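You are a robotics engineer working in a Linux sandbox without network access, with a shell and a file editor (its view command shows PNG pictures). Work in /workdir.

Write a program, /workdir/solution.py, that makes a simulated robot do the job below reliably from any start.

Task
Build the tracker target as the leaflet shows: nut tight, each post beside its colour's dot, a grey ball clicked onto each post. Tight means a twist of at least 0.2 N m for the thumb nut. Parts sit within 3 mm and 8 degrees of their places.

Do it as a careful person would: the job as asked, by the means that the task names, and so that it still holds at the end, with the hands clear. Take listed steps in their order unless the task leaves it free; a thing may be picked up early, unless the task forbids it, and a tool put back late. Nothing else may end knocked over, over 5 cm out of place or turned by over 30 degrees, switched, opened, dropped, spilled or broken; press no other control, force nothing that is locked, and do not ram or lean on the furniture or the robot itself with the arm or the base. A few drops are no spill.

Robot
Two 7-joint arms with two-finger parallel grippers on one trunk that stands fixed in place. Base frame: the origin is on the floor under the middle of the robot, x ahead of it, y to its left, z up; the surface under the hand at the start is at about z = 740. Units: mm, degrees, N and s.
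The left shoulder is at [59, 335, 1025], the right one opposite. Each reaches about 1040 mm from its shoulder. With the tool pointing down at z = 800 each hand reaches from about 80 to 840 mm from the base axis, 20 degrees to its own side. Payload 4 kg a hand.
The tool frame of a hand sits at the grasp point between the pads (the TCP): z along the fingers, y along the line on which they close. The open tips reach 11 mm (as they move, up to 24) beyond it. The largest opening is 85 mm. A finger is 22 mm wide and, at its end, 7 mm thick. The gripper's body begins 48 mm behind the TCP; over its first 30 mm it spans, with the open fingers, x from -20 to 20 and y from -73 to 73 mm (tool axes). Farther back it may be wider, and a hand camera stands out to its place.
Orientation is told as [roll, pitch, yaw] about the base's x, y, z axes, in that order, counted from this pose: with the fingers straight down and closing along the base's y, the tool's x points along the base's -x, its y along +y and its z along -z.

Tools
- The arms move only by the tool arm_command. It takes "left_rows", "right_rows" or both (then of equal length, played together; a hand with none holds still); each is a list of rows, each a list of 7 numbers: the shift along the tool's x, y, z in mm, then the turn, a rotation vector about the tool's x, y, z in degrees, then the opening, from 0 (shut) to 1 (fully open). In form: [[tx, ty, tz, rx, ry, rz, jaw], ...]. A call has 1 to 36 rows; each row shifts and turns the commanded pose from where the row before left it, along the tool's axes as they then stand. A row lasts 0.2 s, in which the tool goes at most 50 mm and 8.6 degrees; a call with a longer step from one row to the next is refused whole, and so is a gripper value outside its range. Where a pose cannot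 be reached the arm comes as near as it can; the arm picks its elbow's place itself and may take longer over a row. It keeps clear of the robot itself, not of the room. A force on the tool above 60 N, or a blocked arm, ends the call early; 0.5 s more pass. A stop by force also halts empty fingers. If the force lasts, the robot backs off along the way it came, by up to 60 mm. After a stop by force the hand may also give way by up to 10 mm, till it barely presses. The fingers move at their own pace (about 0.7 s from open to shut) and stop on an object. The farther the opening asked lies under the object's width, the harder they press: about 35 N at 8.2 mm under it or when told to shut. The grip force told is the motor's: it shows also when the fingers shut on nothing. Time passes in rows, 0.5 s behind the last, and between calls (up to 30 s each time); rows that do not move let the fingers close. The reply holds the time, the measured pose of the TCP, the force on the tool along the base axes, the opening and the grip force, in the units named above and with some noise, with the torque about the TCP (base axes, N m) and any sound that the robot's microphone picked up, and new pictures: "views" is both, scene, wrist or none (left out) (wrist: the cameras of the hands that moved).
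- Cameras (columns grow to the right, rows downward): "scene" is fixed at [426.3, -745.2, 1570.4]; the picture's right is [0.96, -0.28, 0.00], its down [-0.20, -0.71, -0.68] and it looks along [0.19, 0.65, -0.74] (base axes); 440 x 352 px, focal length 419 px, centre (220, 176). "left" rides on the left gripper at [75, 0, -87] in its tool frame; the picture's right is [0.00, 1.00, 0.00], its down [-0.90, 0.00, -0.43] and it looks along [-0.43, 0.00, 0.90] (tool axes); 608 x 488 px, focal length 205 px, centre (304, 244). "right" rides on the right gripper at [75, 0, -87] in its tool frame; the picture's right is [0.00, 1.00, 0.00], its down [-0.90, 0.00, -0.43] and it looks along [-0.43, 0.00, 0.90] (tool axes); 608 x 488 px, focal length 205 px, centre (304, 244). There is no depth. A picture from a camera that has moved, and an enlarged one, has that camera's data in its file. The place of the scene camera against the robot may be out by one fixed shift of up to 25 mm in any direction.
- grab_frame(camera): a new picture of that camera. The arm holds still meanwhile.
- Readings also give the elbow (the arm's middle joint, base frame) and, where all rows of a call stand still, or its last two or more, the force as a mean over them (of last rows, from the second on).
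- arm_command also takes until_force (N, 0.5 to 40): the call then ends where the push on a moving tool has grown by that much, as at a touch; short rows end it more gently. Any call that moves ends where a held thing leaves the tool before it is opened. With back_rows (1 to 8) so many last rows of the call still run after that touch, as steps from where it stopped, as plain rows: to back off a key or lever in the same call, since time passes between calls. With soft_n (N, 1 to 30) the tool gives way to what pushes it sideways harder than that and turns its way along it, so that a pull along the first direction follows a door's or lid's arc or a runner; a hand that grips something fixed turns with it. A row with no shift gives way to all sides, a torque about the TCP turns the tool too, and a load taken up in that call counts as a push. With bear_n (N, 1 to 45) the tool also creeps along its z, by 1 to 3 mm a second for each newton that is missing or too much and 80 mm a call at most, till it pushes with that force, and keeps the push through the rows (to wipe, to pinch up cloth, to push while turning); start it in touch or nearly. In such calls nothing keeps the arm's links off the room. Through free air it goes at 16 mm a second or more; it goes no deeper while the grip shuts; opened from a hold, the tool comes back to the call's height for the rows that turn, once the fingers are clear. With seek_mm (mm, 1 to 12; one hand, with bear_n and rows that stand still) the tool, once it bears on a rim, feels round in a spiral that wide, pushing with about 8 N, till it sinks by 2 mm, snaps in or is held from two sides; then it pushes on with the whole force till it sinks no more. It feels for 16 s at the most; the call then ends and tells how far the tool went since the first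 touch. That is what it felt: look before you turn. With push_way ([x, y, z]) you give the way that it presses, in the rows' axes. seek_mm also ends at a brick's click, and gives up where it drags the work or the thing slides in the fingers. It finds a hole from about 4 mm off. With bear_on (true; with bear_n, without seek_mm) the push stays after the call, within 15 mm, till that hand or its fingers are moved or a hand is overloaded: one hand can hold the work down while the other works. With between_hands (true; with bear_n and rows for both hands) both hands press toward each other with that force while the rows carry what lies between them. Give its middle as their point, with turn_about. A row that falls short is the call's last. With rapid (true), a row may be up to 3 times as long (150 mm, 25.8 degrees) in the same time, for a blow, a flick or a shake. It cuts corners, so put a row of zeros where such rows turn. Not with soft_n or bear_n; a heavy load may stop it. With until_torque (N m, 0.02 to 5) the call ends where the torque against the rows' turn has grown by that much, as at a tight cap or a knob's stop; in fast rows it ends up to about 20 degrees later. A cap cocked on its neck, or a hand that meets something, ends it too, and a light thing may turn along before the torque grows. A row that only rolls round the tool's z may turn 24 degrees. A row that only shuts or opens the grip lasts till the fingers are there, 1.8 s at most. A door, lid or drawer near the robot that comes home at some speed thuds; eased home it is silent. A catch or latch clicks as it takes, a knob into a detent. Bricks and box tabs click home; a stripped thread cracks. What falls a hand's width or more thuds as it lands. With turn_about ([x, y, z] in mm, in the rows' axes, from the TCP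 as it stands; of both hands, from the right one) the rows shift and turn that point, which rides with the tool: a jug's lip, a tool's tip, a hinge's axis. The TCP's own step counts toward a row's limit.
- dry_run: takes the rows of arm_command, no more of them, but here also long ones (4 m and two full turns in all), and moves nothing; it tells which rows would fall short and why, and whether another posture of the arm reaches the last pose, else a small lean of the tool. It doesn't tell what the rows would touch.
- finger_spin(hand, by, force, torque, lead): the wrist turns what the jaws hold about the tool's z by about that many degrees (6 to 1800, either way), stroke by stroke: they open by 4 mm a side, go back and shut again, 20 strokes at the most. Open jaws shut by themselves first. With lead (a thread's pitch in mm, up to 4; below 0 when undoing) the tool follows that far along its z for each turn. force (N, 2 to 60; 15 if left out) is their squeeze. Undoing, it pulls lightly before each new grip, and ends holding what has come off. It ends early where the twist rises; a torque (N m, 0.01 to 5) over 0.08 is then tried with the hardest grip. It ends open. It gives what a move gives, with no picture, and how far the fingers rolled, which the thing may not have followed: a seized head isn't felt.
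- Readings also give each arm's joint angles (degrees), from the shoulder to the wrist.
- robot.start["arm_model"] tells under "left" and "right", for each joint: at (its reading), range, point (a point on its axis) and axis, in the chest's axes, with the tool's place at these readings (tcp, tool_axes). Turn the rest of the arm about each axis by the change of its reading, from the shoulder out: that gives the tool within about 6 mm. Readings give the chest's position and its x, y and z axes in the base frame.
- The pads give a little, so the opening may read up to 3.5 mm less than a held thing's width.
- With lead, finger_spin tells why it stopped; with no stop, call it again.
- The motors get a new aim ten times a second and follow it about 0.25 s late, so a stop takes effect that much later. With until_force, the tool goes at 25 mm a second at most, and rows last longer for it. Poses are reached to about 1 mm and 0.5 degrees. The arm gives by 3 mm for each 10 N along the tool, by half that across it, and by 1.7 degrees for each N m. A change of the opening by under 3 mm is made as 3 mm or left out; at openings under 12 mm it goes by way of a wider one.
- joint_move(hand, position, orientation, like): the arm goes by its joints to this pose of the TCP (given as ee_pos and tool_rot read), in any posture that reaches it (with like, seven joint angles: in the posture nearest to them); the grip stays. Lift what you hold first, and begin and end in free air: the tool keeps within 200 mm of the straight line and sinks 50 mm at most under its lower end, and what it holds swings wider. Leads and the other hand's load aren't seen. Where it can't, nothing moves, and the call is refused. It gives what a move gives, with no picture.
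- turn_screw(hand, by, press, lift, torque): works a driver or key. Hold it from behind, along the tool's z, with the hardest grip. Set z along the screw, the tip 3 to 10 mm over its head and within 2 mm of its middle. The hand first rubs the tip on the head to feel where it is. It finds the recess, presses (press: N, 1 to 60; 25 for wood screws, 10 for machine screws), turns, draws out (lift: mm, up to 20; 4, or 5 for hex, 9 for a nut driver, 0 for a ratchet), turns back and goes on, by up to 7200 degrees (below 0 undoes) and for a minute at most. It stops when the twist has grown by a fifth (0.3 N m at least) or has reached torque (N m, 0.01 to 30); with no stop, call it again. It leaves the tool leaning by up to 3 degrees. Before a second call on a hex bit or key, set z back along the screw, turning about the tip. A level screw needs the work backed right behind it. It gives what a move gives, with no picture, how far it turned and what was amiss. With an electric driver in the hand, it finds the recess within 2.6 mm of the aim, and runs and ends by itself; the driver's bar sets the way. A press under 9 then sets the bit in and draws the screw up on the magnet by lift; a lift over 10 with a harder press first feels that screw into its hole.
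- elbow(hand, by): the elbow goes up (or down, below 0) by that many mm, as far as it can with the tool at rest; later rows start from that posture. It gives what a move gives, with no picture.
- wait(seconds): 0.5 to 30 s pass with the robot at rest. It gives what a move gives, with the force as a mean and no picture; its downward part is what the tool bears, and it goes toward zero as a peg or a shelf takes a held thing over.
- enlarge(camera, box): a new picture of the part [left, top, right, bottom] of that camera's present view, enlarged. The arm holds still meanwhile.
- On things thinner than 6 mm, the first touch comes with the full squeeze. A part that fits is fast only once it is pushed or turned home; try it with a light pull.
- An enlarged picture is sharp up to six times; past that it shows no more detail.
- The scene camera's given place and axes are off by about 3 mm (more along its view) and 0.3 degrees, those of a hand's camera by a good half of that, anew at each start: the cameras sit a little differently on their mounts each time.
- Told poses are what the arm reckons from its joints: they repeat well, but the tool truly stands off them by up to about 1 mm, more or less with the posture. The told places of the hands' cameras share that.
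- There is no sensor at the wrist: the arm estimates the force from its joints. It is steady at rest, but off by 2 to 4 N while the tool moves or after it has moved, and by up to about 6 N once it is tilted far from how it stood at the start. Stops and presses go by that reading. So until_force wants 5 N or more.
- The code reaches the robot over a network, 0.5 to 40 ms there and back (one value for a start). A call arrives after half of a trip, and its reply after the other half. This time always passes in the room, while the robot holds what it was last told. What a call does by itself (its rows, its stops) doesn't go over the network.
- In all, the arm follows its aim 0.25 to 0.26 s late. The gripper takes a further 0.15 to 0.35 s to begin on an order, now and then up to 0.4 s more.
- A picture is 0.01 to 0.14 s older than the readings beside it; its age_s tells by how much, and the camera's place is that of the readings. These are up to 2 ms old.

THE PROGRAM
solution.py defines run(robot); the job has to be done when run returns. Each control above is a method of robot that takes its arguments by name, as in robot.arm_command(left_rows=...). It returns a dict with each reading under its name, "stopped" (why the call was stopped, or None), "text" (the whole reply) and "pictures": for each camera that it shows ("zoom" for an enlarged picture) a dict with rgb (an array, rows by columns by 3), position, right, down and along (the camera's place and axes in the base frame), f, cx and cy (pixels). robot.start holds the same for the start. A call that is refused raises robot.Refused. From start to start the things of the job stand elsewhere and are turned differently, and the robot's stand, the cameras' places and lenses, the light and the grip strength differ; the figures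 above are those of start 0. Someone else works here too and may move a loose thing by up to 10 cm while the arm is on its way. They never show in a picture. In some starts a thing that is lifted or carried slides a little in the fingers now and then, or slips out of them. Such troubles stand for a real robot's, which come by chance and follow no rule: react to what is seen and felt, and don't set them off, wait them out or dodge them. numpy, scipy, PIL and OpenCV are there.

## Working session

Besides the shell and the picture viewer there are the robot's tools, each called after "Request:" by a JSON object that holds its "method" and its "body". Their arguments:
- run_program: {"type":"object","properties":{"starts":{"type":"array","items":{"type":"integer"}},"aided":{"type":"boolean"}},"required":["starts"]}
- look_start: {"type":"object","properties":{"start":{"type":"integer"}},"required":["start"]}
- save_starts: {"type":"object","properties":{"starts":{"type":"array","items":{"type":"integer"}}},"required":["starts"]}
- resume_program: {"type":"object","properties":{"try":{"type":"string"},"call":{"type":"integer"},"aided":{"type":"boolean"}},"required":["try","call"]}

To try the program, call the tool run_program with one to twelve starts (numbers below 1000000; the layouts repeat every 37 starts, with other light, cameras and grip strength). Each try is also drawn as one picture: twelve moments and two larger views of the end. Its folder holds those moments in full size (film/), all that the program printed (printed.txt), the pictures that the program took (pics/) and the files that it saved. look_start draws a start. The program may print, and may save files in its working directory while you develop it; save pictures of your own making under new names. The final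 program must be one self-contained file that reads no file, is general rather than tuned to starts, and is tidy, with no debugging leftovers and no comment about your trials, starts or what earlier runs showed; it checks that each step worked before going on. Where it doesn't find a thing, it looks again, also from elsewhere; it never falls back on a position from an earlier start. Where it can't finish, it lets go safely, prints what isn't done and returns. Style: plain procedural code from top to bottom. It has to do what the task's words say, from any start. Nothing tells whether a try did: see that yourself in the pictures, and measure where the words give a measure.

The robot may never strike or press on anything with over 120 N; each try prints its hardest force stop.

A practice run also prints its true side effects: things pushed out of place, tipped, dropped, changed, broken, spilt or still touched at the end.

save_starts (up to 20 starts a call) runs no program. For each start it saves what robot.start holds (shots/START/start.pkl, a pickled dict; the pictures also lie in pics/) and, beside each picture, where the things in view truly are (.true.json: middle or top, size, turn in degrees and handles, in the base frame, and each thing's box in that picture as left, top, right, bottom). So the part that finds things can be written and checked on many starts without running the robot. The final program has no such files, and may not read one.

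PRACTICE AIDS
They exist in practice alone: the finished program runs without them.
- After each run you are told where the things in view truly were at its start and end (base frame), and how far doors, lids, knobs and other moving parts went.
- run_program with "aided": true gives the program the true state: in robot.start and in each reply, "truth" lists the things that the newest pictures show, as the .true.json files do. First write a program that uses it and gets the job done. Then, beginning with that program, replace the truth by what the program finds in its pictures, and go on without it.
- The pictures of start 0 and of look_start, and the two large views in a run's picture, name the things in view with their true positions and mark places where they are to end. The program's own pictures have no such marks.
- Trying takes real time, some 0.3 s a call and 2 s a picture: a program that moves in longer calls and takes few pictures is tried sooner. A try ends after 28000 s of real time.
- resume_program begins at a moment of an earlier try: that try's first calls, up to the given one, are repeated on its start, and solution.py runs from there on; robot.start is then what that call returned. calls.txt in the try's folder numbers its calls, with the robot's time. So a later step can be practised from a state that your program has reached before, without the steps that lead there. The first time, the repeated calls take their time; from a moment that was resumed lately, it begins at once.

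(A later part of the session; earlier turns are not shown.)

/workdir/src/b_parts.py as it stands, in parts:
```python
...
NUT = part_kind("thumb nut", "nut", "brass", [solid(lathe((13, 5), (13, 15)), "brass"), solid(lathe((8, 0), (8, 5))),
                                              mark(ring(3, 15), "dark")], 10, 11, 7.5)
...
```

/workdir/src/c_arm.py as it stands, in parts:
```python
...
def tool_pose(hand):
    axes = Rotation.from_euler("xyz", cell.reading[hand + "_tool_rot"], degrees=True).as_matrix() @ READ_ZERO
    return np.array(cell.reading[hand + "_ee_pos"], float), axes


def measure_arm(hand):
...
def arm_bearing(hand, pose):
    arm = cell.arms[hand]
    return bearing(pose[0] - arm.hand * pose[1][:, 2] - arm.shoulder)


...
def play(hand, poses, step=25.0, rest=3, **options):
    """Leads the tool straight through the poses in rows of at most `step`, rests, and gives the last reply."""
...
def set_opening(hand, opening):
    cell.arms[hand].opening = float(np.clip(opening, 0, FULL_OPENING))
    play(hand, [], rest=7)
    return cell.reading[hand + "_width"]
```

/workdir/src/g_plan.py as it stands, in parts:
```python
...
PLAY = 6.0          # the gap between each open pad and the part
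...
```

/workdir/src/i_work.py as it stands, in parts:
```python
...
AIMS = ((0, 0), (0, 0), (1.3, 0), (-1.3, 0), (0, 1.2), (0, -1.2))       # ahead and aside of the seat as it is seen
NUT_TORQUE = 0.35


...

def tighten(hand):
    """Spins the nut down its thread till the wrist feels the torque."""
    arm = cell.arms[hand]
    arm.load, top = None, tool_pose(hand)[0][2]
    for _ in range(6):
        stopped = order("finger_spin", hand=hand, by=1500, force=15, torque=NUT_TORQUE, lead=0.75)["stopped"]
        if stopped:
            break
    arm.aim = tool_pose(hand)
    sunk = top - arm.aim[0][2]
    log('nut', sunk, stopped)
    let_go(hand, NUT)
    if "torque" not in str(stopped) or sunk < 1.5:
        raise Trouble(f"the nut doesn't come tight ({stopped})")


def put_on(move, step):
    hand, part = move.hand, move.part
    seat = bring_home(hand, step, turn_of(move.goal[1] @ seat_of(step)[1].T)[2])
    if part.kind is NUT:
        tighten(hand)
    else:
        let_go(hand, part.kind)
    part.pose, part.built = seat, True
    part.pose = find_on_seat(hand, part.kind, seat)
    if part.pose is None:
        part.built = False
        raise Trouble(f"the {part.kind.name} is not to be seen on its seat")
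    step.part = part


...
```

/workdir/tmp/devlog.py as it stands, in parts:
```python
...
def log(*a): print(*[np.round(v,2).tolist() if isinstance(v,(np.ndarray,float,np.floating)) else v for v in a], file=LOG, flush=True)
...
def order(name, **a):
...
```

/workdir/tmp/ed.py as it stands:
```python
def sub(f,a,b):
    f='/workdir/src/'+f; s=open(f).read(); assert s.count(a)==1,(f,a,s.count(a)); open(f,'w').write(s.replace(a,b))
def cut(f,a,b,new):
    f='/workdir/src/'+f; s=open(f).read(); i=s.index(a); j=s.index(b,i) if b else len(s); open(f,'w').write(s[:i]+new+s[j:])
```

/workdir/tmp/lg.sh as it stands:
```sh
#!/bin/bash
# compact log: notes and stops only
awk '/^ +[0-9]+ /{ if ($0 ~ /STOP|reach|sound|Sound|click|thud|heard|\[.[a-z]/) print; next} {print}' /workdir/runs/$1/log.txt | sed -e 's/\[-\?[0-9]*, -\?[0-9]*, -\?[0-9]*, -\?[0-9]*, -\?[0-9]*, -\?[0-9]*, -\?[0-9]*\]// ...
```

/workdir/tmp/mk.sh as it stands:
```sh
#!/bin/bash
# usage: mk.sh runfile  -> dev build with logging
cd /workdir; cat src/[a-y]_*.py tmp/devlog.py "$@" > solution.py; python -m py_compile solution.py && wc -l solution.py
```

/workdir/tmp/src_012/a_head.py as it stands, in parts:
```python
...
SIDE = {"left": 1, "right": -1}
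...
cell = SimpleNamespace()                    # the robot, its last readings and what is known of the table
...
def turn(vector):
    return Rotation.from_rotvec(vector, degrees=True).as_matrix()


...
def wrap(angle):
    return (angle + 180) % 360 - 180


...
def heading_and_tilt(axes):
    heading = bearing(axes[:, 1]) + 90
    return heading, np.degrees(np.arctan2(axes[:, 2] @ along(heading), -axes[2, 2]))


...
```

```bash
cd /workdir; grep -v "^ *[0-9]* arm_c" runs/015_start0/log.txt | cut -c1-600; tmp/lg.sh 014_start0 400 | grep -n "finge\|nut" | head -20
```

```text
['stopped', 'text', 'time', 'left_ee_pos', 'left_tool_rot', 'left_force', 'left_mean force', 'left_wrist_torque', 'left_width', 'left_grasp_force', 'left_joint angles', 'left_elbow', 'right_ee_pos', 'right_tool_rot', 'right_force', 'right_mean force', 'right_wrist_torque', 'right_width', 'right_grasp_force', 'right_joint angles', 'right_elbow', 'chest position', 'chest axes', 'fingers rolled', 'strokes', 'pictures', 'arm_model'] <class '__main__.Refused'>
[-0.09, -0.05, -0.06]
tq [-0.31, -0.05, 0.2]
tq [-0.13, 0.09, 0.22]
tq [-0.11, 0.06, 0.2]
tq [-0.24, -0.02, 0.22]
tq [-0.24, 0.16, 0.36]
tq [-0.12, 0.23, 0.36]
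tq [0.09, 0.2, 0.19]
tq [-0.1, 0.12, 0.15]
tq [0.03, 0.34, 0.24]
tq [-0.13, 0.29, 0.28]
tq [-0.29, 0.17, 0.02]
tq [0.05, 0.19, 0.07]
tq [0.17, 0.04, 0.12]
tq [0.01, 0.06, -0.05]
tq [0.07, 0.16, -0.29]
tq [0.01, 0.16, -0.5]
tq [-0.05, -0.15, -0.32]
tq [-0.06, 0.07, -0.3]
tq [0.05, -0.2, -0.35]
tq [-0.02, -0.09, -0.34]
tq [0.0, -0.21, -0.21]
tq [-0.08, -0.17, -0.26]
tq [-0.05, -0.18, -0.25]
tq [-0.09, -0.1, -0.2]
tq [0.03, -0.14, -0.11]
tq [-0.04, -0.14, -0.26]
tq [-0.14, 0.09, -0.16]
tq [0.01, 0.05, -0.08]
  31 finge r 566.2 [724.0, -95.1, 871.3] 43.3 3.0 F [1.0, -0.1, 0.0] w 37.2 0.0 [18, 62, -6, 34, 6, 79, 21] {'by': 200, 'force': 15, 'torque': 0.35, 'lead': 0.75} ['STOP:the twist at the wrist rose to the torque asked for', 'fingers rolled: 11.0', 'strokes: 2']
  32 finge r 594.4 [724.4, -94.8, 871.6] 23.3 3.6 F [0.0, 0.0, 0.3] w 37.2 0.1 [18, 62, -2, 34, 3, 79, 2] {'by': 200, 'force': 15, 'torque': 0.6, 'lead': 0.75} ['fingers rolled: 200.0', 'strokes: 4']
  33 finge r 614.8 [723.6, -94.9, 872.1] 3.7 3.5 F [0.9, 0.3, 1.3] w 37.7 0.0 [20, 62, 0, 34, 0, 80, -16] {'by': 200, 'force': 15, 'torque': 1.0, 'lead': 0.75} ['fingers rolled: 200.0', 'strokes: 3']
41:PLAN thumb nut tight [799.46 -197.46 740] right 3.6 -30 15 False [560 -170 740]
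42:close 141 thumb nut [798.65 -196.65 740] [-0.81 0.81 0] True [0.81 0.79]
43:load 147 thumb nut 0.63 0.51 | [0.17 0.49 0.05] 4.59 | [-4.02 2.87 -9.61] -7.81
45:PLAN thumb nut tight [560 -170 740] right 1.11 15 2 True [727.22 -96.1 838]
46:close 158 thumb nut [559.96 -170.63 740] [-0.04 -0.63 0] True [0.82 0.82]
47:PLAN thumb nut tight [559.99 -170.59 740] right 1.11 15 2 True [727.22 -96.1 838]
48:close 161 thumb nut [559.93 -170.66 740] [-0.06 -0.07 0] True [0.82 0.81]
49:load 167 thumb nut 0.67 0.65 | [-0.07 -0.01 -0.03] -1.13 | [-0.06 -0.03 0.02] -1.31
50:load 169 thumb nut 0.67 0.65 | [0.07 -0.31 -0.06] -0.45 | [0.08 -0.28 0.02] -0.32
56:  174 finge r 373.6 [724.2 -94.4 872.5] -145.6 -3.5 F [1.4 0.2 1.7] w 36.4 0  {'by': 1500 'force': 15 'torque': 0.35 'lead': 0.75} ['fingers rolled: 880' 'strokes: 6']
57:  175 finge r 433.1 [723.6 -94.8 871.8] -146 -3.5 F [1 -0.5 0.9] w 37.2 0  {'by': 1500 'force': 15 'torque': 0.35 'lead': 0.75} ['fingers rolled: 720' 'strokes: 5']
58:  176 finge r 492.6 [723.9 -94.4 870.4] -146.6 -4 F [0.7 -0.4 0.5] w 36.4 0  {'by': 1500 'force': 15 'torque': 0.35 'lead': 0.75} ['fingers rolled: 720' 'strokes: 5']
59:  177 finge r 516.9 [724.2 -94.7 871.2] 45.2 2.9 F [0.1 0.6 -0.2] w 36.4 0.1  {'by': 1500 'force': 15 'torque': 0.35 'lead': 0.75} ['STOP:the twist at the wrist rose to the torque asked for' 'fingers rolled: 41' 'strokes: 2']
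```

```bash
cd /workdir; sed -n 1,8p runs/015_start0/log.txt | cut -c1-250 | tail -6; cat > tmp/x1.py <<'EOF'
LIMIT=17
def nutyaw(h):
    r=cell.robot.grab_frame(camera=h)
    t=[x for x in r.get('truth',[]) if 'nut' in str(x.get('name',x))]
    return t
def run(robot):
    cell.robot, cell.reading = robot, robot.start
    h='right'
    cell.arms={k:SimpleNamespace(aim=tool_pose(k),opening=37.,lens=np.zeros(3),gains=None,load=None,hold=None) for k in SIDE}
    arm=cell.arms[h]
    log('start',nutyaw(h))
    def tq():
        return np.mean([robot.wait(seconds=0.5)[h+'_wrist_torque'] for _ in range(6)],axis=0)
    log('zero',tq())
    set_opening(h,0); log('grip',tq(),nutyaw(h))
    for d,n in ((2,5),(-3,14),(3,20)):
      for i in range(n):
        play(h,[(arm.aim[0],arm.aim[1]@turn([0,0,d]))],rest=2); log('tq',d,heading_and_tilt(tool_pose(h)[1])[0],tq()[2],nutyaw(h))
    set_opening(h,37)
    for t in (0.35,0.6):
        r=order("finger_spin", hand=h, by=60, force=15, torque=t, lead=0.75); log('spin',nutyaw(h))
EOF
tmp/mk.sh tmp/x1.py
```

```text
[-0.09, -0.05, -0.06]
  2 arm_c r 520.6 [724.2, -94.9, 871.1] 43.5 2.9 F [0.1, 1.0, 0.0] w 23.9 34.9 [18, 62, -6, 34, 6, 79, 21]  
tq [-0.31, -0.05, 0.2]
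  3 arm_c r 521.8 [724.2, -94.8, 871.1] 41.7 3.0 F [0.9, 0.9, 0.4] w 24.4 35.4 [18, 62, -6, 34, 6, 79, 19]  
tq [-0.13, 0.09, 0.22]
  4 arm_c r 522.9 [724.2, -94.8, 871.1] 39.5 3.0 F [0.8, 0.5, 1.0] w 24.4 34.5 [18, 62, -5, 34, 6, 79, 17]  
1331 solution.py
```

Request:
{"method": "resume_program", "body": {"try": "014_start0", "call": 177, "aided": true}}

```text
start 0: the program ran to its end; ended at 847 s after 332 calls; force stops 0; side effects: none; picture: runs/016_start0/film.png
truly, at the start (base frame, mm): short spacer middle [600.0, 195.0, 750.0], turned -64.0 degrees; four-armed star middle [869.0, 206.0, 748.0], turned 10.0 degrees; long spacer middle [599.0, -123.0, 755.0], turned 125.0 degrees; two-armed bar middle [824.0, -42.0, 748.0], turned 178.0 degrees; long post middle [737.0, 255.0, 784.0], turned -90.0 degrees; medium post middle [683.0, 205.0, 774.0], turned -90.0 degrees; short post middle [585.0, 86.0, 760.0], turned -7.0 degrees; medium post middle [737.0, 205.0, 774.0], turned -90.0 degrees; long post middle [737.0, 155.0, 784.0], turned -90.0 degrees; short post middle [520.0, 332.0, 760.0], turned 151.0 degrees; thumb nut middle [799.0, -197.0, 747.0], turned 132.0 degrees; marker ball middle [637.0, -203.0, 752.0], turned 83.0 degrees; marker ball middle [537.0, -338.0, 752.0], turned -130.0 degrees; marker ball middle [715.0, -412.0, 760.0], turned -172.0 degrees; marker ball middle [693.0, -199.0, 752.0], turned -55.0 degrees; marker ball middle [659.0, -268.0, 752.0], turned -74.0 degrees
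truly, at the end (base frame, mm): four-armed star middle [727.0, -93.0, 784.0], turned -92.0 degrees; long spacer middle [725.0, -94.0, 807.0], turned 110.0 degrees; two-armed bar middle [728.0, -94.0, 830.0], turned -92.0 degrees; long post middle [737.0, 255.0, 784.0], turned -90.0 degrees; medium post middle [683.0, 205.0, 774.0], turned -90.0 degrees; short post middle [585.0, 86.0, 760.0], turned -7.0 degrees; medium post middle [737.0, 205.0, 774.0], turned -90.0 degrees; long post middle [737.0, 155.0, 784.0], turned -90.0 degrees; short post middle [520.0, 332.0, 760.0], turned 151.0 degrees; thumb nut middle [725.0, -95.0, 845.0], turned -38.0 degrees; marker ball middle [637.0, -203.0, 752.0], turned 83.0 degrees; marker ball middle [537.0, -338.0, 752.0], turned -130.0 degrees; marker ball middle [715.0, -412.0, 760.0], turned -172.0 degrees; marker ball middle [693.0, -199.0, 752.0], turned -55.0 degrees; marker ball middle [659.0, -268.0, 752.0], turned -74.0 degrees; marker ball middle [768.0, -469.0, 752.0], turned 94.0 degrees
```

```bash
cd /workdir; grep -m1 "^start" runs/016_start0/log.txt | cut -c1-600; grep "^zero\|^grip\|^tq\|^spin\|finge" runs/016_start0/log.txt | sed -e "s/\[{.*'turn[a-z_]*': \([-0-9.]*\).*/ yaw \1/" | cut -c1-250
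```

```text
start [{'name': 'thumb nut', 'centre': [725.0, -95.0, 845.0], 'size': [26.0, 26.0, 15.0], 'yaw': -23.0, 'tilt': 0, 'foot_top_z': [838.0, 853.0]}]
zero [-0.18, -0.03, -0.05]
grip [-0.17, 0.01, -0.04] [{'name': 'thumb nut', 'centre': [725.0, -95.0, 845.0], 'size': [26.0, 26.0, 15.0], 'yaw': -23.0, 'tilt': 0, 'foot_top_z': [838.0, 853.0]}]
tq 2 43.58 0.06 [{'name': 'thumb nut', 'centre': [725.0, -95.0, 845.0], 'size': [26.0, 26.0, 15.0], 'yaw': -23.0, 'tilt': 0, 'foot_top_z': [838.0, 853.0]}]
tq 2 41.76 0.13 [{'name': 'thumb nut', 'centre': [725.0, -95.0, 845.0], 'size': [26.0, 26.0, 15.0], 'yaw': -25.0, 'tilt': 0, 'foot_top_z': [838.0, 853.0]}]
tq 2 39.78 0.17 [{'name': 'thumb nut', 'centre': [725.0, -95.0, 845.0], 'size': [26.0, 26.0, 15.0], 'yaw': -26.0, 'tilt': 0, 'foot_top_z': [838.0, 853.0]}]
tq 2 37.98 0.26 [{'name': 'thumb nut', 'centre': [725.0, -95.0, 845.0], 'size': [26.0, 26.0, 15.0], 'yaw': -28.0, 'tilt': 0, 'foot_top_z': [838.0, 853.0]}]
tq 2 35.98 0.33 [{'name': 'thumb nut', 'centre': [725.0, -95.0, 845.0], 'size': [26.0, 26.0, 15.0], 'yaw': -30.0, 'tilt': 0, 'foot_top_z': [838.0, 853.0]}]
tq -3 37.69 0.07 [{'name': 'thumb nut', 'centre': [725.0, -95.0, 845.0], 'size': [26.0, 26.0, 15.0], 'yaw': -29.0, 'tilt': 0, 'foot_top_z': [838.0, 853.0]}]
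tq -3 40.48 -0.03 [{'name': 'thumb nut', 'centre': [725.0, -95.0, 845.0], 'size': [26.0, 26.0, 15.0], 'yaw': -28.0, 'tilt': 0, 'foot_top_z': [838.0, 853.0]}]
tq -3 43.57 -0.07 [{'name': 'thumb nut', 'centre': [725.0, -95.0, 845.0], 'size': [26.0, 26.0, 15.0], 'yaw': -25.0, 'tilt': 0, 'foot_top_z': [838.0, 853.0]}]
tq -3 46.67 -0.16 [{'name': 'thumb nut', 'centre': [725.0, -95.0, 845.0], 'size': [26.0, 26.0, 15.0], 'yaw': -22.0, 'tilt': 0, 'foot_top_z': [838.0, 853.0]}]
tq -3 49.76 0.03 [{'name': 'thumb nut', 'centre': [725.0, -95.0, 845.0], 'size': [26.0, 26.0, 15.0], 'yaw': -19.0, 'tilt': 0, 'foot_top_z': [838.0, 853.0]}]
tq -3 52.87 -0.05 [{'name': 'thumb nut', 'centre': [725.0, -95.0, 845.0], 'size': [26.0, 26.0, 15.0], 'yaw': -16.0, 'tilt': 0, 'foot_top_z': [838.0, 853.0]}]
tq -3 55.78 0.07 [{'name': 'thumb nut', 'centre': [725.0, -95.0, 845.0], 'size': [26.0, 26.0, 15.0], 'yaw': -13.0, 'tilt': 0, 'foot_top_z': [838.0, 853.0]}]
tq -3 58.88 0.13 [{'name': 'thumb nut', 'centre': [725.0, -95.0, 845.0], 'size': [26.0, 26.0, 15.0], 'yaw': -10.0, 'tilt': 0, 'foot_top_z': [838.0, 853.0]}]
tq -3 61.68 0.16 [{'name': 'thumb nut', 'centre': [725.0, -95.0, 845.0], 'size': [26.0, 26.0, 15.0], 'yaw': -7.0, 'tilt': 0, 'foot_top_z': [838.0, 853.0]}]
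tq -3 64.99 0.19 [{'name': 'thumb nut', 'centre': [725.0, -95.0, 845.0], 'size': [26.0, 26.0, 15.0], 'yaw': -3.0, 'tilt': 0, 'foot_top_z': [838.0, 853.0]}]
tq -3 68.2 0.13 [{'name': 'thumb nut', 'centre': [725.0, -95.0, 845.0], 'size': [26.0, 26.0, 15.0], 'yaw': 0.0, 'tilt': 0, 'foot_top_z': [838.0, 853.0]}]
tq -3 70.7 0.04 [{'name': 'thumb nut', 'centre': [725.0, -95.0, 845.0], 'size': [26.0, 26.0, 15.0], 'yaw': 3.0, 'tilt': 0, 'foot_top_z': [838.0, 853.0]}]
tq -3 73.93 0.03 [{'name': 'thumb nut', 'centre': [725.0, -95.0, 845.0], 'size': [26.0, 26.0, 15.0], 'yaw': 6.0, 'tilt': 0, 'foot_top_z': [838.0, 853.0]}]
tq -3 76.93 -0.03 [{'name': 'thumb nut', 'centre': [725.0, -95.0, 845.0], 'size': [26.0, 26.0, 15.0], 'yaw': 9.0, 'tilt': 0, 'foot_top_z': [838.0, 853.0]}]
tq 3 74.13 0.05 [{'name': 'thumb nut', 'centre': [725.0, -95.0, 845.0], 'size': [26.0, 26.0, 15.0], 'yaw': 6.0, 'tilt': 0, 'foot_top_z': [838.0, 853.0]}]
tq 3 71.31 0.04 [{'name': 'thumb nut', 'centre': [725.0, -95.0, 845.0], 'size': [26.0, 26.0, 15.0], 'yaw': 4.0, 'tilt': 0, 'foot_top_z': [838.0, 853.0]}]
tq 3 68.11 0.11 [{'name': 'thumb nut', 'centre': [725.0, -95.0, 845.0], 'size': [26.0, 26.0, 15.0], 'yaw': 1.0, 'tilt': 0, 'foot_top_z': [838.0, 853.0]}]
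tq 3 65.31 0.07 [{'name': 'thumb nut', 'centre': [725.0, -95.0, 845.0], 'size': [26.0, 26.0, 15.0], 'yaw': -2.0, 'tilt': 0, 'foot_top_z': [838.0, 853.0]}]
tq 3 62.38 0.06 [{'name': 'thumb nut', 'centre': [725.0, -95.0, 845.0], 'size': [26.0, 26.0, 15.0], 'yaw': -5.0, 'tilt': 0, 'foot_top_z': [838.0, 853.0]}]
tq 3 59.09 0.04 [{'name': 'thumb nut', 'centre': [725.0, -95.0, 845.0], 'size': [26.0, 26.0, 15.0], 'yaw': -8.0, 'tilt': 0, 'foot_top_z': [838.0, 853.0]}]
tq 3 56.29 0.05 [{'name': 'thumb nut', 'centre': [725.0, -95.0, 845.0], 'size': [26.0, 26.0, 15.0], 'yaw': -11.0, 'tilt': 0, 'foot_top_z': [838.0, 853.0]}]
tq 3 53.37 0.05 [{'name': 'thumb nut', 'centre': [725.0, -95.0, 845.0], 'size': [26.0, 26.0, 15.0], 'yaw': -14.0, 'tilt': 0, 'foot_top_z': [838.0, 853.0]}]
tq 3 50.58 0.15 [{'name': 'thumb nut', 'centre': [725.0, -95.0, 845.0], 'size': [26.0, 26.0, 15.0], 'yaw': -16.0, 'tilt': 0, 'foot_top_z': [838.0, 853.0]}]
tq 3 47.47 0.16 [{'name': 'thumb nut', 'centre': [725.0, -95.0, 845.0], 'size': [26.0, 26.0, 15.0], 'yaw': -19.0, 'tilt': 0, 'foot_top_z': [838.0, 853.0]}]
tq 3 44.48 0.16 [{'name': 'thumb nut', 'centre': [725.0, -95.0, 845.0], 'size': [26.0, 26.0, 15.0], 'yaw': -22.0, 'tilt': 0, 'foot_top_z': [838.0, 853.0]}]
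tq 3 41.68 0.13 [{'name': 'thumb nut', 'centre': [725.0, -95.0, 845.0], 'size': [26.0, 26.0, 15.0], 'yaw': -25.0, 'tilt': 0, 'foot_top_z': [838.0, 853.0]}]
tq 3 38.89 0.12 [{'name': 'thumb nut', 'centre': [725.0, -95.0, 845.0], 'size': [26.0, 26.0, 15.0], 'yaw': -27.0, 'tilt': 0, 'foot_top_z': [838.0, 853.0]}]
tq 3 35.68 0.13 [{'name': 'thumb nut', 'centre': [725.0, -95.0, 845.0], 'size': [26.0, 26.0, 15.0], 'yaw': -30.0, 'tilt': 0, 'foot_top_z': [838.0, 853.0]}]
tq 3 33.0 0.24 [{'name': 'thumb nut', 'centre': [725.0, -95.0, 845.0], 'size': [26.0, 26.0, 15.0], 'yaw': -32.0, 'tilt': 0, 'foot_top_z': [838.0, 853.0]}]
tq 3 29.9 0.3 [{'name': 'thumb nut', 'centre': [725.0, -95.0, 845.0], 'size': [26.0, 26.0, 15.0], 'yaw': -34.0, 'tilt': 0, 'foot_top_z': [838.0, 853.0]}]
tq 3 26.91 0.26 [{'name': 'thumb nut', 'centre': [725.0, -95.0, 845.0], 'size': [26.0, 26.0, 15.0], 'yaw': -35.0, 'tilt': 0, 'foot_top_z': [838.0, 853.0]}]
tq 3 24.01 0.34 [{'name': 'thumb nut', 'centre': [725.0, -95.0, 845.0], 'size': [26.0, 26.0, 15.0], 'yaw': -36.0, 'tilt': 0, 'foot_top_z': [838.0, 853.0]}]
tq 3 20.82 0.27 [{'name': 'thumb nut', 'centre': [725.0, -95.0, 845.0], 'size': [26.0, 26.0, 15.0], 'yaw': -37.0, 'tilt': 0, 'foot_top_z': [838.0, 853.0]}]
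tq 3 17.93 0.27 [{'name': 'thumb nut', 'centre': [725.0, -95.0, 845.0], 'size': [26.0, 26.0, 15.0], 'yaw': -37.0, 'tilt': 0, 'foot_top_z': [838.0, 853.0]}]
  42 finge r 839.5 [724.5, -94.9, 870.9] -15.0 3.8 F [0.0, 0.1, 0.3] w 38.5 0.0 [20, 62, 3, 35, -1, 78, -34] {'by': 60, 'force': 15, 'torque': 0.35, 'lead': 0.75} ['fingers rolled: 60.0', 'strokes: 2']
spin [{'name': 'thumb nut', 'centre': [725.0, -95.0, 845.0], 'size': [26.0, 26.0, 15.0], 'yaw': -38.0, 'tilt': 0, 'foot_top_z': [838.0, 853.0]}]
  43 finge r 846.5 [724.3, -95.4, 871.0] -75.3 0.8 F [0.8, 0.1, 0.7] w 36.9 0.1 [23, 61, 13, 36, -10, 78, -91] {'by': 60, 'force': 15, 'torque': 0.6, 'lead': 0.75} ['fingers rolled: 60.0', 'strokes: 1']
spin [{'name': 'thumb nut', 'centre': [725.0, -95.0, 845.0], 'size': [26.0, 26.0, 15.0], 'yaw': -38.0, 'tilt': 0, 'foot_top_z': [838.0, 853.0]}]
```

```bash
cd /workdir; for r in runs/01[0-4]*; do echo -n "$r: "; grep -o " w [0-9.]* [0-9.]*" $r/log.txt | awk '$3>20{s+=$3;n++} END{print s/n}'; done; grep -E "^ +(17[0-9]) " runs/014_start0/log.txt | cut -c1-170; grep finge runs/01[0-4]*/log.txt | cut -c1-260 | sed -e "s/{.*}//" | awk '{$1=$1};1' | cut -c1-220 | head -40
cat > tmp/x1.py <<'EOF'
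LIMIT=17
def run(robot):
    cell.robot, cell.reading = robot, robot.start
    h='right'
    log('a',[robot.wait(seconds=0.5)[h+'_wrist_torque'][2] for _ in range(120)])
    log('b',[robot.wait(seconds=4)[h+'_wrist_torque'][2] for _ in range(30)])
    log('c',[robot.arm_command(right_rows=[[0,0,0,0,0,0,37/85]]*15)[h+'_wrist_torque'][2] for _ in range(30)])
    log(robot.wait(seconds=4)['text'])
EOF
tmp/mk.sh tmp/x1.py
```

```text
runs/010_start0: runs/010_start13: runs/010_start16: runs/010_start22: runs/010_start24: runs/010_start33: runs/010_start34: runs/010_start36: runs/010_start8: runs/010_start9: runs/011_start22: runs/012_start22: 43.8007
runs/012_start8: 29.7652
runs/013_start8: 29.8312
runs/014_start0: 34.8322
runs/014_start16: 40.7762
runs/014_start2: 26.7256
  171 arm_c r 307.8 [724.1, -94.9, 890.0] 15.1 3.6 F [1.0, -0.5, -0.6] w 23.9 34.7 [17, 62, -8, 31, 7, 82, -6]  
  172 arm_c r 309.3 [724.3, -95.1, 878.7] 15.1 3.6 F [1.0, 0.1, 0.1] w 23.9 35.1 [17, 62, -7, 33, 7, 80, -6]  
  173 arm_c r 311.2 [724.3, -95.4, 871.8] 15.1 3.6 F [0.7, 0.3, -1.1] w 23.9 35.2 [17, 62, -7, 34, 7, 79, -6] {'until_force': 7} ["STOP:stopped in row 6 (right hand): the
  174 finge r 373.6 [724.2, -94.4, 872.5] -145.6 -3.5 F [1.4, 0.2, 1.7] w 36.4 0.0 [25, 62, 22, 35, -19, 80, -158] {'by': 1500, 'force': 15, 'torque': 0.35, 'lead': 0.75}
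  175 finge r 433.1 [723.6, -94.8, 871.8] -146.0 -3.5 F [1.0, -0.5, 0.9] w 37.2 0.0 [26, 62, 23, 36, -20, 79, -158] {'by': 1500, 'force': 15, 'torque': 0.35, 'lead': 0.75
  176 finge r 492.6 [723.9, -94.4, 870.4] -146.6 -4.0 F [0.7, -0.4, 0.5] w 36.4 0.0 [26, 62, 24, 37, -20, 78, -158] {'by': 1500, 'force': 15, 'torque': 0.35, 'lead': 0.75
  177 finge r 516.9 [724.2, -94.7, 871.2] 45.2 2.9 F [0.1, 0.6, -0.2] w 36.4 0.1 [18, 62, -6, 34, 7, 79, 23] {'by': 1500, 'force': 15, 'torque': 0.35, 'lead': 0.75} ['STO
  178 arm_c r 518.9 [724.2, -94.6, 871.2] 45.2 2.9 F [-0.1, 0.5, -0.3] w 39.3 0.0 [18, 62, -6, 34, 7, 79, 23]  
  179 arm_c r 520.0 [724.0, -94.8, 891.6] 45.3 3.0 F [0.3, 0.3, -0.1] w 39.3 0.0 [18, 62, -6, 32, 6, 82, 23]  
runs/012_start22/log.txt: 144 finge r 335.2 [574.9, -144.7, 866.1] 4.2 1.1 F [-1.1, 0.3, 0.6] w 35.9 0.1 [54, 57, 71, 82, 125, -77, -156] ['fingers rolled: 730.0', 'strokes: 5']
runs/012_start22/log.txt: 145 finge r 406.4 [574.1, -144.7, 863.9] 4.0 0.6 F [-0.4, 0.0, 0.0] w 35.9 0.1 [54, 58, 72, 82, 124, -78, -156] ['fingers rolled: 900.0', 'strokes: 6']
runs/012_start22/log.txt: 146 finge r 459.6 [575.1, -144.6, 862.3] 32.3 -0.6 F [-1.4, 0.2, -0.3] w 35.9 0.1 [52, 57, 67, 80, 127, -77, -130] ['STOP:the twist at the wrist rose to the torque asked for', 'fi
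runs/012_start8/log.txt: 141 finge r 325.4 [624.2, -45.3, 867.0] -151.1 -1.5 F [0.6, 1.4, -1.3] w 36.3 0.0 [39, 53, 29, 59, -23, 70, -164] ['fingers rolled: 900.0', 'strokes: 6']
runs/012_start8/log.txt: 142 finge r 384.5 [625.0, -45.4, 864.2] -151.2 -0.6 F [0.9, 1.8, -2.5] w 37.4 0.0 [41, 54, 33, 58, -26, 72, -163] ['fingers rolled: 720.0', 'strokes: 5']
runs/012_start8/log.txt: 143 finge r 448.5 [624.3, -45.2, 861.9] 0.5 1.9 F [1.0, 1.8, -1.8] w 37.4 0.0 [27, 52, 0, 59, 1, 67, -27] ['STOP:the twist at the wrist rose to the torque asked for', 'fingers roll
runs/014_start0/log.txt: 174 finge r 373.6 [724.2, -94.4, 872.5] -145.6 -3.5 F [1.4, 0.2, 1.7] w 36.4 0.0 [25, 62, 22, 35, -19, 80, -158] ['fingers rolled: 880.0', 'strokes: 6']
runs/014_start0/log.txt: 175 finge r 433.1 [723.6, -94.8, 871.8] -146.0 -3.5 F [1.0, -0.5, 0.9] w 37.2 0.0 [26, 62, 23, 36, -20, 79, -158] ['fingers rolled: 720.0', 'strokes: 5']
runs/014_start0/log.txt: 176 finge r 492.6 [723.9, -94.4, 870.4] -146.6 -4.0 F [0.7, -0.4, 0.5] w 36.4 0.0 [26, 62, 24, 37, -20, 78, -158] ['fingers rolled: 720.0', 'strokes: 5']
runs/014_start0/log.txt: 177 finge r 516.9 [724.2, -94.7, 871.2] 45.2 2.9 F [0.1, 0.6, -0.2] w 36.4 0.1 [18, 62, -6, 34, 7, 79, 23] ['STOP:the twist at the wrist rose to the torque asked for', 'fingers r
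runs/014_start16/log.txt: 154 finge r 334.0 [574.0, 55.9, 868.7] -137.9 -0.7 F [-1.3, -1.6, 1.1] w 38.0 0.1 [48, 55, 28, 54, -23, 74, -162] ['fingers rolled: 890.0', 'strokes: 6']
runs/014_start16/log.txt: 155 finge r 394.1 [573.8, 56.0, 867.3] -137.9 0.1 F [0.5, -0.5, 0.7] w 36.0 0.2 [48, 56, 29, 53, -24, 75, -162] ['fingers rolled: 720.0', 'strokes: 5']
runs/014_start16/log.txt: 156 finge r 457.8 [574.1, 56.1, 865.8] 11.5 0.7 F [-2.4, 0.4, 1.0] w 36.0 0.0 [36, 54, -1, 53, 2, 71, -26] ['STOP:the twist at the wrist rose to the torque asked for', 'fingers
runs/014_start16/log.txt:TROUBLE the red post has slid too far in the fingers
runs/014_start2/log.txt:TROUBLE the star is no longer between the fingers
runs/014_start2/log.txt:TROUBLE the fingers closed to 0.0 mm instead of on the bar
runs/014_start2/log.txt: 258 finge r 584.4 [624.5, -44.5, 869.7] -140.3 -0.2 F [1.6, -0.4, -0.6] w 37.2 0.0 [38, 53, 27, 57, -22, 73, -154] ['fingers rolled: 890.0', 'strokes: 6']
runs/014_start2/log.txt: 259 finge r 657.3 [625.3, -44.1, 867.8] -150.4 0.2 F [1.0, -0.1, -1.0] w 37.2 0.2 [40, 55, 32, 56, -26, 74, -163] ['fingers rolled: 910.0', 'strokes: 6']
runs/014_start2/log.txt: 260 finge r 707.4 [624.8, -44.6, 866.6] -3.4 1.2 F [0.4, -0.5, -1.0] w 37.2 0.1 [27, 52, 0, 57, 0, 69, -30] ['STOP:the twist at the wrist rose to the torque asked for', 'fingers
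1318 solution.pyawk: cmd. line:1: (FILENAME=- FNR=14) fatal: division by zero attempted
awk: cmd. line:1: (FILENAME=- FNR=14) fatal: division by zero attempted
awk: cmd. line:1: (FILENAME=- FNR=14) fatal: division by zero attempted
awk: cmd. line:1: (FILENAME=- FNR=14) fatal: division by zero attempted
awk: cmd. line:1: (FILENAME=- FNR=14) fatal: division by zero attempted
awk: cmd. line:1: (FILENAME=- FNR=14) fatal: division by zero attempted
awk: cmd. line:1: (FILENAME=- FNR=14) fatal: division by zero attempted
awk: cmd. line:1: (FILENAME=- FNR=14) fatal: division by zero attempted
awk: cmd. line:1: (FILENAME=- FNR=14) fatal: division by zero attempted
awk: cmd. line:1: (FILENAME=- FNR=14) fatal: division by zero attempted
awk: cmd. line:1: (FILENAME=- FNR=45) fatal: division by zero attempted
```

Request:
{"method": "resume_program", "body": {"try": "014_start0", "call": 177}}

```text
start 0: the program ran to its end; ended at 889 s after 181 calls; force stops 0; side effects: none; picture: runs/017_start0/film.png
truly, at the start (base frame, mm): short spacer middle [600.0, 195.0, 750.0], turned -64.0 degrees; four-armed star middle [869.0, 206.0, 748.0], turned 10.0 degrees; long spacer middle [599.0, -123.0, 755.0], turned 125.0 degrees; two-armed bar middle [824.0, -42.0, 748.0], turned 178.0 degrees; long post middle [737.0, 255.0, 784.0], turned -90.0 degrees; medium post middle [683.0, 205.0, 774.0], turned -90.0 degrees; short post middle [585.0, 86.0, 760.0], turned -7.0 degrees; medium post middle [737.0, 205.0, 774.0], turned -90.0 degrees; long post middle [737.0, 155.0, 784.0], turned -90.0 degrees; short post middle [520.0, 332.0, 760.0], turned 151.0 degrees; thumb nut middle [799.0, -197.0, 747.0], turned 132.0 degrees; marker ball middle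 [637.0, -203.0, 752.0], turned 83.0 degrees; marker ball middle [537.0, -338.0, 752.0], turned -130.0 degrees; marker ball middle [715.0, -412.0, 760.0], turned -172.0 degrees; marker ball middle [693.0, -199.0, 752.0], turned -55.0 degrees; marker ball middle [659.0, -268.0, 752.0], turned -74.0 degrees
truly, at the end (base frame, mm): four-armed star middle [727.0, -93.0, 784.0], turned -90.0 degrees; long spacer middle [725.0, -94.0, 807.0], turned 111.0 degrees; two-armed bar middle [728.0, -94.0, 830.0], turned -90.0 degrees; long post middle [737.0, 255.0, 784.0], turned -90.0 degrees; medium post middle [683.0, 205.0, 774.0], turned -90.0 degrees; short post middle [585.0, 86.0, 760.0], turned -7.0 degrees; medium post middle [737.0, 205.0, 774.0], turned -90.0 degrees; long post middle [737.0, 155.0, 784.0], turned -90.0 degrees; short post middle [520.0, 332.0, 760.0], turned 151.0 degrees; thumb nut middle [725.0, -95.0, 845.0], turned -23.0 degrees; marker ball middle [637.0, -203.0, 752.0], turned 83.0 degrees; marker ball middle [537.0, -338.0, 752.0], turned -130.0 degrees; marker ball middle [715.0, -412.0, 760.0], turned -172.0 degrees; marker ball middle [693.0, -199.0, 752.0], turned -55.0 degrees; marker ball middle [659.0, -268.0, 752.0], turned -74.0 degrees; marker ball middle [768.0, -469.0, 752.0], turned 94.0 degrees
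```

```bash
cd /workdir; python - <<'EOF'
import numpy as np
L=open('runs/017_start0/log.txt').read().split('\n')
for l in L[:3]:
    a=np.array(eval(l[2:])); d=a-a.mean()
    print(l[0],a.mean().round(3),a.std().round(3),[round(float(d[:-k]@d[k:]/(d@d)),2) for k in (1,2,3,5,8,12,20)])
print('\n'.join(x[:150] for x in L[3:]))
EOF
```

```text
a -0.027 0.011 [0.42, 0.36, 0.31, 0.34, 0.29, 0.29, 0.28]
b -0.006 0.008 [0.25, -0.02, -0.37, -0.07, 0.0, 0.06, 0.11]
c -0.004 0.013 [0.43, 0.21, 0.03, -0.02, -0.07, -0.22, -0.09]
time: 888.7
left_ee_pos: [330.7, 480.5, 982.9]
left_tool_rot: [-0.3, -0.2, 179.7]
left_force: [1.0, -0.5, -1.1]
left_mean force: [1.05, -0.48, -1.1]
left_wrist_torque: [0.14, 0.11, -0.05]
left_width: 42.1
left_grasp_force: 0.0
left_joint angles: [2.3, 4.5, 33.9, 115.1, -2.4, 61.2, 32.9]
left_elbow: [97.2, 335.1, 1443.9]
right_ee_pos: [724.2, -94.8, 871.1]
right_tool_rot: [2.5, 2.9, -134.7]
right_force: [-0.3, 0.7, -0.2]
right_mean force: [-0.15, 0.68, -0.15]
right_wrist_torque: [-0.18, -0.07, -0.02]
right_width: 36.4
right_grasp_force: 0.0
right_joint angles: [18.1, 62.7, -6.6, 34.8, 7.0, 79.1, 23.2]
right_elbow: [417.0, -219.0, 1219.1]
chest position: [0.1, 0.1, 1024.6]
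chest axes: [[1.0, 0.0, 0.0], [0.0, 1.0, 0.0], [0.0, 0.0, 1.0]]
```

```bash
cd /workdir; python - <<'EOF'
import sys; sys.path.insert(0,'tmp')
from ed import *
cut('i_work.py','def tighten(hand):','def put_on(','''def nip_up(hand):
    """Turns the nut on with the hardest grip, till the pads slip. Gives the twist that the wrist is rid of on opening."""
    place, axes = cell.arms[hand].aim = tool_pose(hand)
    if wrap(heading_and_tilt(axes)[0] - arm_bearing(hand, (place, axes))) < 0:
        axes = axes @ turn([0, 0, -NIP])
        play(hand, [(place, axes)])
    set_opening(hand, 0)
    twisted = play(hand, [(place, axes @ turn([0, 0, share * NIP])) for share in np.arange(1, 11) / 10], rest=1)
    set_opening(hand, NUT.width + 2 * PLAY)
    log('nip', twisted[hand + "_wrist_torque"][2], cell.reading[hand + "_wrist_torque"][2])
    return twisted[hand + "_wrist_torque"][2] - cell.reading[hand + "_wrist_torque"][2]


def tighten(hand):
    """Spins the nut down its thread and nips it up, till it has borne the twist twice running."""
    cell.arms[hand].load, cell.arms[hand].opening = None, NUT.width + 2 * PLAY
    for _ in range(8):
        order("finger_spin", hand=hand, by=1500, force=15, torque=1.5 * TIGHT, lead=0.75)
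        if nip_up(hand) > TIGHT / 2 and max(nip_up(hand), nip_up(hand)) >= TIGHT:
            return True
    return False


''')
sub('i_work.py','NUT_TORQUE = 0.35\n','TIGHT, NIP = 0.2, 40.0      # the twist in N m that the nut must bear, and the turn of one try at it\n')
EOF
cat > tmp/x1.py <<'EOF'
LIMIT=17
def nutyaw(h):
    r=cell.robot.grab_frame(camera=h)
    return [x['yaw'] for x in r.get('truth',[]) if 'nut' in str(x.get('name',x))]
def run(robot):
    cell.robot, cell.reading = robot, robot.start
    h='right'
    cell.arms={k:measure_arm(k) for k in SIDE}
    arm=cell.arms[h]; arm.opening=38.
    log('start',nutyaw(h))
    for i in range(5):
        log('twist',nip_up(h),nutyaw(h))
    r=order("finger_spin", hand=h, by=90, force=60, torque=0.6, lead=0.75); log('spin',nutyaw(h))
    arm.aim=tool_pose(h)
    set_opening(h,0); play(h,[(arm.aim[0],arm.aim[1]@turn([0,0,-60]))]); set_opening(h,38); log('loosened',nutyaw(h))
    for i in range(4):
        log('twist',nip_up(h),nutyaw(h))
EOF
tmp/mk.sh tmp/x1.py
```

```text
1334 solution.py
```

Request:
{"method": "resume_program", "body": {"try": "014_start2", "call": 260, "aided": true}}

```text
start 2: the program ran to its end; ended at 811 s after 52 calls; force stops 0; side effects: none; picture: runs/018_start2/film.png
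truly, at the start (base frame, mm): short spacer middle [454.0, 171.0, 750.0], turned 171.0 degrees; four-armed star middle [770.0, 141.0, 748.0], turned -95.0 degrees; long spacer middle [702.0, -211.0, 755.0], turned 151.0 degrees; two-armed bar middle [782.0, -201.0, 748.0], turned 158.0 degrees; long post middle [637.0, 305.0, 784.0], turned -90.0 degrees; medium post middle [583.0, 255.0, 774.0], turned -90.0 degrees; short post middle [481.0, 31.0, 760.0], turned -142.0 degrees; medium post middle [637.0, 255.0, 774.0], turned -90.0 degrees; long post middle [637.0, 205.0, 784.0], turned -90.0 degrees; short post middle [500.0, 383.0, 760.0], turned 12.0 degrees; thumb nut middle [771.0, -67.0, 747.0], turned -165.0 degrees; marker ball middle [482.0, -178.0, 752.0], turned -70.0 degrees; marker ball middle [546.0, -320.0, 748.0], turned -14.0 degrees; marker ball middle [474.0, -362.0, 752.0], turned 107.0 degrees; marker ball middle [689.0, -266.0, 752.0], turned 96.0 degrees; marker ball middle [599.0, -338.0, 760.0], turned 158.0 degrees
truly, at the end (base frame, mm): short spacer middle [625.0, -44.0, 766.0], turned 126.0 degrees; four-armed star middle [627.0, -43.0, 784.0], turned -90.0 degrees; long spacer middle [626.0, -44.0, 807.0], turned 136.0 degrees; two-armed bar middle [628.0, -45.0, 830.0], turned -91.0 degrees; long post middle [637.0, 305.0, 784.0], turned -90.0 degrees; medium post middle [583.0, 255.0, 774.0], turned -90.0 degrees; short post middle [481.0, 31.0, 760.0], turned -142.0 degrees; medium post middle [637.0, 255.0, 774.0], turned -90.0 degrees; long post middle [637.0, 205.0, 784.0], turned -90.0 degrees; short post middle [500.0, 383.0, 760.0], turned 12.0 degrees; thumb nut middle [625.0, -45.0, 845.0], turned 149.0 degrees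; marker ball middle [482.0, -178.0, 752.0], turned -70.0 degrees; marker ball middle [546.0, -320.0, 748.0], turned -14.0 degrees; marker ball middle [474.0, -362.0, 752.0], turned 107.0 degrees; marker ball middle [689.0, -266.0, 752.0], turned 96.0 degrees; marker ball middle [599.0, -338.0, 760.0], turned 158.0 degrees
```

```bash
cd /workdir; grep "^start\|^nip\|^twist\|^spin\|finge\|^loos" runs/018_start2/log.txt | cut -c1-250; head -12 runs/018_start2/log.txt | cut -c1-150
```

```text
start [153.0]
nip 0.01 -0.05
twist 0.06 [153.0]
nip 0.01 0.0
twist 0.01 [153.0]
nip -0.04 -0.03
twist -0.01 [152.0]
nip -0.18 -0.06
twist -0.12 [152.0]
nip 0.11 0.18
twist -0.07 [152.0]
  21 finge r 764.1 [625.1, -44.4, 867.0] -93.5 0.3 F [0.5, 0.0, -1.3] w 36.8 0.1 [36, 53, 21, 58, -17, 71, -110] {'by': 90, 'force': 60, 'torque': 0.6, 'lead': 0.75} ['fingers rolled: 90.0', 'strokes: 2']
spin [149.0]
loosened [167.0]
nip 0.15 0.03
twist 0.12 [152.0]
nip 0.04 -0.08
twist 0.12 [151.0]
nip 0.09 0.02
twist 0.07 [150.0]
nip -0.17 -0.31
twist 0.14 [149.0]
start [153.0]
  1 arm_c r 709.5 [624.4, -44.2, 866.9] 36.5 0.6 F [1.0, -0.7, -0.6] w 37.2 0.0 [24, 52, -7, 57, 7, 69, 5]  
  2 arm_c r 711.9 [624.5, -44.4, 867.0] 36.7 0.6 F [1.9, -1.6, -0.5] w 24.8 26.9 [24, 52, -7, 57, 8, 69, 5]  
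  3 arm_c r 714.6 [624.5, -44.3, 866.8] -3.4 1.2 F [1.4, 0.6, -0.7] w 24.1 27.0 [27, 52, 1, 57, 0, 69, -30]  
  4 arm_c r 716.9 [624.5, -44.3, 866.8] -3.4 1.2 F [1.2, 0.7, -0.7] w 38.4 0.1 [27, 52, 1, 57, 0, 69, -30]  
nip 0.01 -0.05
twist 0.06 [153.0]
  5 arm_c r 719.0 [624.9, -44.1, 866.7] 36.4 0.6 F [1.3, -0.7, -1.2] w 38.4 0.0 [23, 52, -7, 57, 7, 69, 5]  
  6 arm_c r 721.4 [624.9, -44.4, 867.1] 36.6 0.6 F [1.6, -0.6, -0.8] w 24.4 26.5 [23, 52, -7, 57, 7, 69, 5]  
  7 arm_c r 724.1 [624.8, -44.6, 866.9] -3.3 1.0 F [0.5, -0.1, -1.8] w 24.4 26.7 [27, 52, 1, 57, 0, 70, -30]  
  8 arm_c r 726.4 [624.8, -44.5, 866.9] -3.3 1.0 F [0.6, 0.1, -2.0] w 38.4 0.1 [27, 52, 1, 57, 0, 70, -30]  
nip 0.01 0.0
```

```bash
cd /workdir; cat > tmp/x1.py <<'EOF'
LIMIT=17
def nutyaw(h):
    r=cell.robot.grab_frame(camera=h)
    return [x['yaw'] for x in r.get('truth',[]) if 'nut' in str(x.get('name',x))]
def run(robot):
    cell.robot, cell.reading = robot, robot.start
    h='right'
    cell.arms={k:measure_arm(k) for k in SIDE}
    arm=cell.arms[h]; arm.opening=38.
    log('start',nutyaw(h))
    for i in range(2):
        r=order("finger_spin", hand=h, by=120, force=60, torque=0.8, lead=0.75); log('spin',nutyaw(h))
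    arm.aim=tool_pose(h)
    hd=heading_and_tilt(arm.aim[1])[0]
    play(h,[(arm.aim[0],arm.aim[1]@turn([0,0,hd+40]))])
    set_opening(h,0)
    def go(d):
        a=arm.aim
        return play(h,[(a[0],a[1]@turn([0,0,d*s/4])) for s in (1,2,3,4)],rest=1)[h+'_wrist_torque'][2]
    for k in range(9):
        v=[]
        for i in range(5):
            v+= [go(-3),go(3)]
        v=np.array(v); sw=np.r_[v[1::2]-v[0::2],v[1:-1:2]-v[2::2]]
        log('rock',nutyaw(h),sw.mean()/2,sw.std()/2,v)
        go(-5)
EOF
tmp/mk.sh tmp/x1.py
```

```text
1343 solution.py
```

Request:
{"method": "resume_program", "body": {"try": "014_start2", "call": 260, "aided": true}}

```text
start 2: the program ran to its end; ended at 892 s after 115 calls; force stops 0; side effects: target nut is still touched; picture: runs/019_start2/film.png
truly, at the start (base frame, mm): short spacer middle [454.0, 171.0, 750.0], turned 171.0 degrees; four-armed star middle [770.0, 141.0, 748.0], turned -95.0 degrees; long spacer middle [702.0, -211.0, 755.0], turned 151.0 degrees; two-armed bar middle [782.0, -201.0, 748.0], turned 158.0 degrees; long post middle [637.0, 305.0, 784.0], turned -90.0 degrees; medium post middle [583.0, 255.0, 774.0], turned -90.0 degrees; short post middle [481.0, 31.0, 760.0], turned -142.0 degrees; medium post middle [637.0, 255.0, 774.0], turned -90.0 degrees; long post middle [637.0, 205.0, 784.0], turned -90.0 degrees; short post middle [500.0, 383.0, 760.0], turned 12.0 degrees; thumb nut middle [771.0, -67.0, 747.0], turned -165.0 degrees; marker ball middle [482.0, -178.0, 752.0], turned -70.0 degrees; marker ball middle [546.0, -320.0, 748.0], turned -14.0 degrees; marker ball middle [474.0, -362.0, 752.0], turned 107.0 degrees; marker ball middle [689.0, -266.0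, 752.0], turned 96.0 degrees; marker ball middle [599.0, -338.0, 760.0], turned 158.0 degrees
truly, at the end (base frame, mm): four-armed star middle [627.0, -43.0, 784.0], turned -90.0 degrees; long spacer middle [625.0, -44.0, 807.0], turned 136.0 degrees; two-armed bar middle [628.0, -45.0, 830.0], turned -90.0 degrees; long post middle [637.0, 305.0, 784.0], turned -90.0 degrees; medium post middle [583.0, 255.0, 774.0], turned -90.0 degrees; short post middle [481.0, 31.0, 760.0], turned -142.0 degrees; medium post middle [637.0, 255.0, 774.0], turned -90.0 degrees; long post middle [637.0, 205.0, 784.0], turned -90.0 degrees; short post middle [500.0, 383.0, 760.0], turned 12.0 degrees; thumb nut middle [625.0, -45.0, 845.0], turned 161.0 degrees; marker ball middle [482.0, -178.0, 752.0], turned -70.0 degrees; marker ball middle [546.0, -320.0, 748.0], turned -14.0 degrees; marker ball middle [474.0, -362.0, 752.0], turned 107.0 degrees; marker ball middle [689.0, -266.0, 752.0], turned 96.0 degrees; marker ball middle [599.0, -338.0, 760.0], turned 158.0 degrees; marker ball middle [637.0, -395.0, 760.0], turned -90.0 degrees
```

Request:
{"method": "resume_program", "body": {"try": "014_start16", "call": 156, "aided": true}}

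```text
start 16: the program ran to its end; ended at 639 s after 115 calls; force stops 0; side effects: target nut is still touched; picture: runs/020_start16/film.png
truly, at the start (base frame, mm): short spacer middle [720.0, 395.0, 750.0], turned -76.0 degrees; four-armed star middle [702.0, 264.0, 748.0], turned -76.0 degrees; long spacer middle [575.0, -71.0, 755.0], turned 108.0 degrees; two-armed bar middle [737.0, -77.0, 748.0], turned -179.0 degrees; long post middle [587.0, 405.0, 784.0], turned -90.0 degrees; medium post middle [533.0, 355.0, 774.0], turned -90.0 degrees; short post middle [561.0, 239.0, 746.0], turned -1.0 degrees; medium post middle [587.0, 355.0, 774.0], turned -90.0 degrees; long post middle [587.0, 305.0, 784.0], turned -90.0 degrees; short post middle [441.0, 307.0, 760.0], turned 17.0 degrees; thumb nut middle [650.0, -55.0, 747.0], turned -114.0 degrees; marker ball middle [463.0, -12.0, 752.0], turned -107.0 degrees; marker ball middle [451.0, -94.0, 752.0], turned 28.0 degrees; marker ball middle [559.0, -206.0, 760.0], turned 43.0 degrees; marker ball middle [500.0, -134.0, 752.0], turned -100.0 degrees; marker ball middle [653.0, -125.0, 752.0], turned 2.0 degrees
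truly, at the end (base frame, mm): short spacer middle [573.0, 54.0, 766.0], turned 34.0 degrees; four-armed star middle [570.0, 53.0, 784.0], turned 81.0 degrees; long spacer middle [573.0, 54.0, 807.0], turned -78.0 degrees; two-armed bar middle [570.0, 55.0, 830.0], turned 81.0 degrees; long post middle [587.0, 405.0, 784.0], turned -90.0 degrees; medium post middle [533.0, 355.0, 774.0], turned -90.0 degrees; short post middle [561.0, 239.0, 746.0], turned -1.0 degrees; medium post middle [587.0, 355.0, 774.0], turned -90.0 degrees; long post middle [587.0, 305.0, 784.0], turned -90.0 degrees; short post middle [441.0, 307.0, 760.0], turned 17.0 degrees; thumb nut middle [573.0, 55.0, 845.0], turned 71.0 degrees; marker ball middle [463.0, -12.0, 752.0], turned -107.0 degrees; marker ball middle [451.0, -94.0, 752.0], turned 28.0 degrees; marker ball middle [559.0, -206.0, 760.0], turned 43.0 degrees; marker ball middle [500.0, -134.0, 752.0], turned -100.0 degrees; marker ball middle [653.0, -125.0, 752.0], turned 2.0 degrees
```

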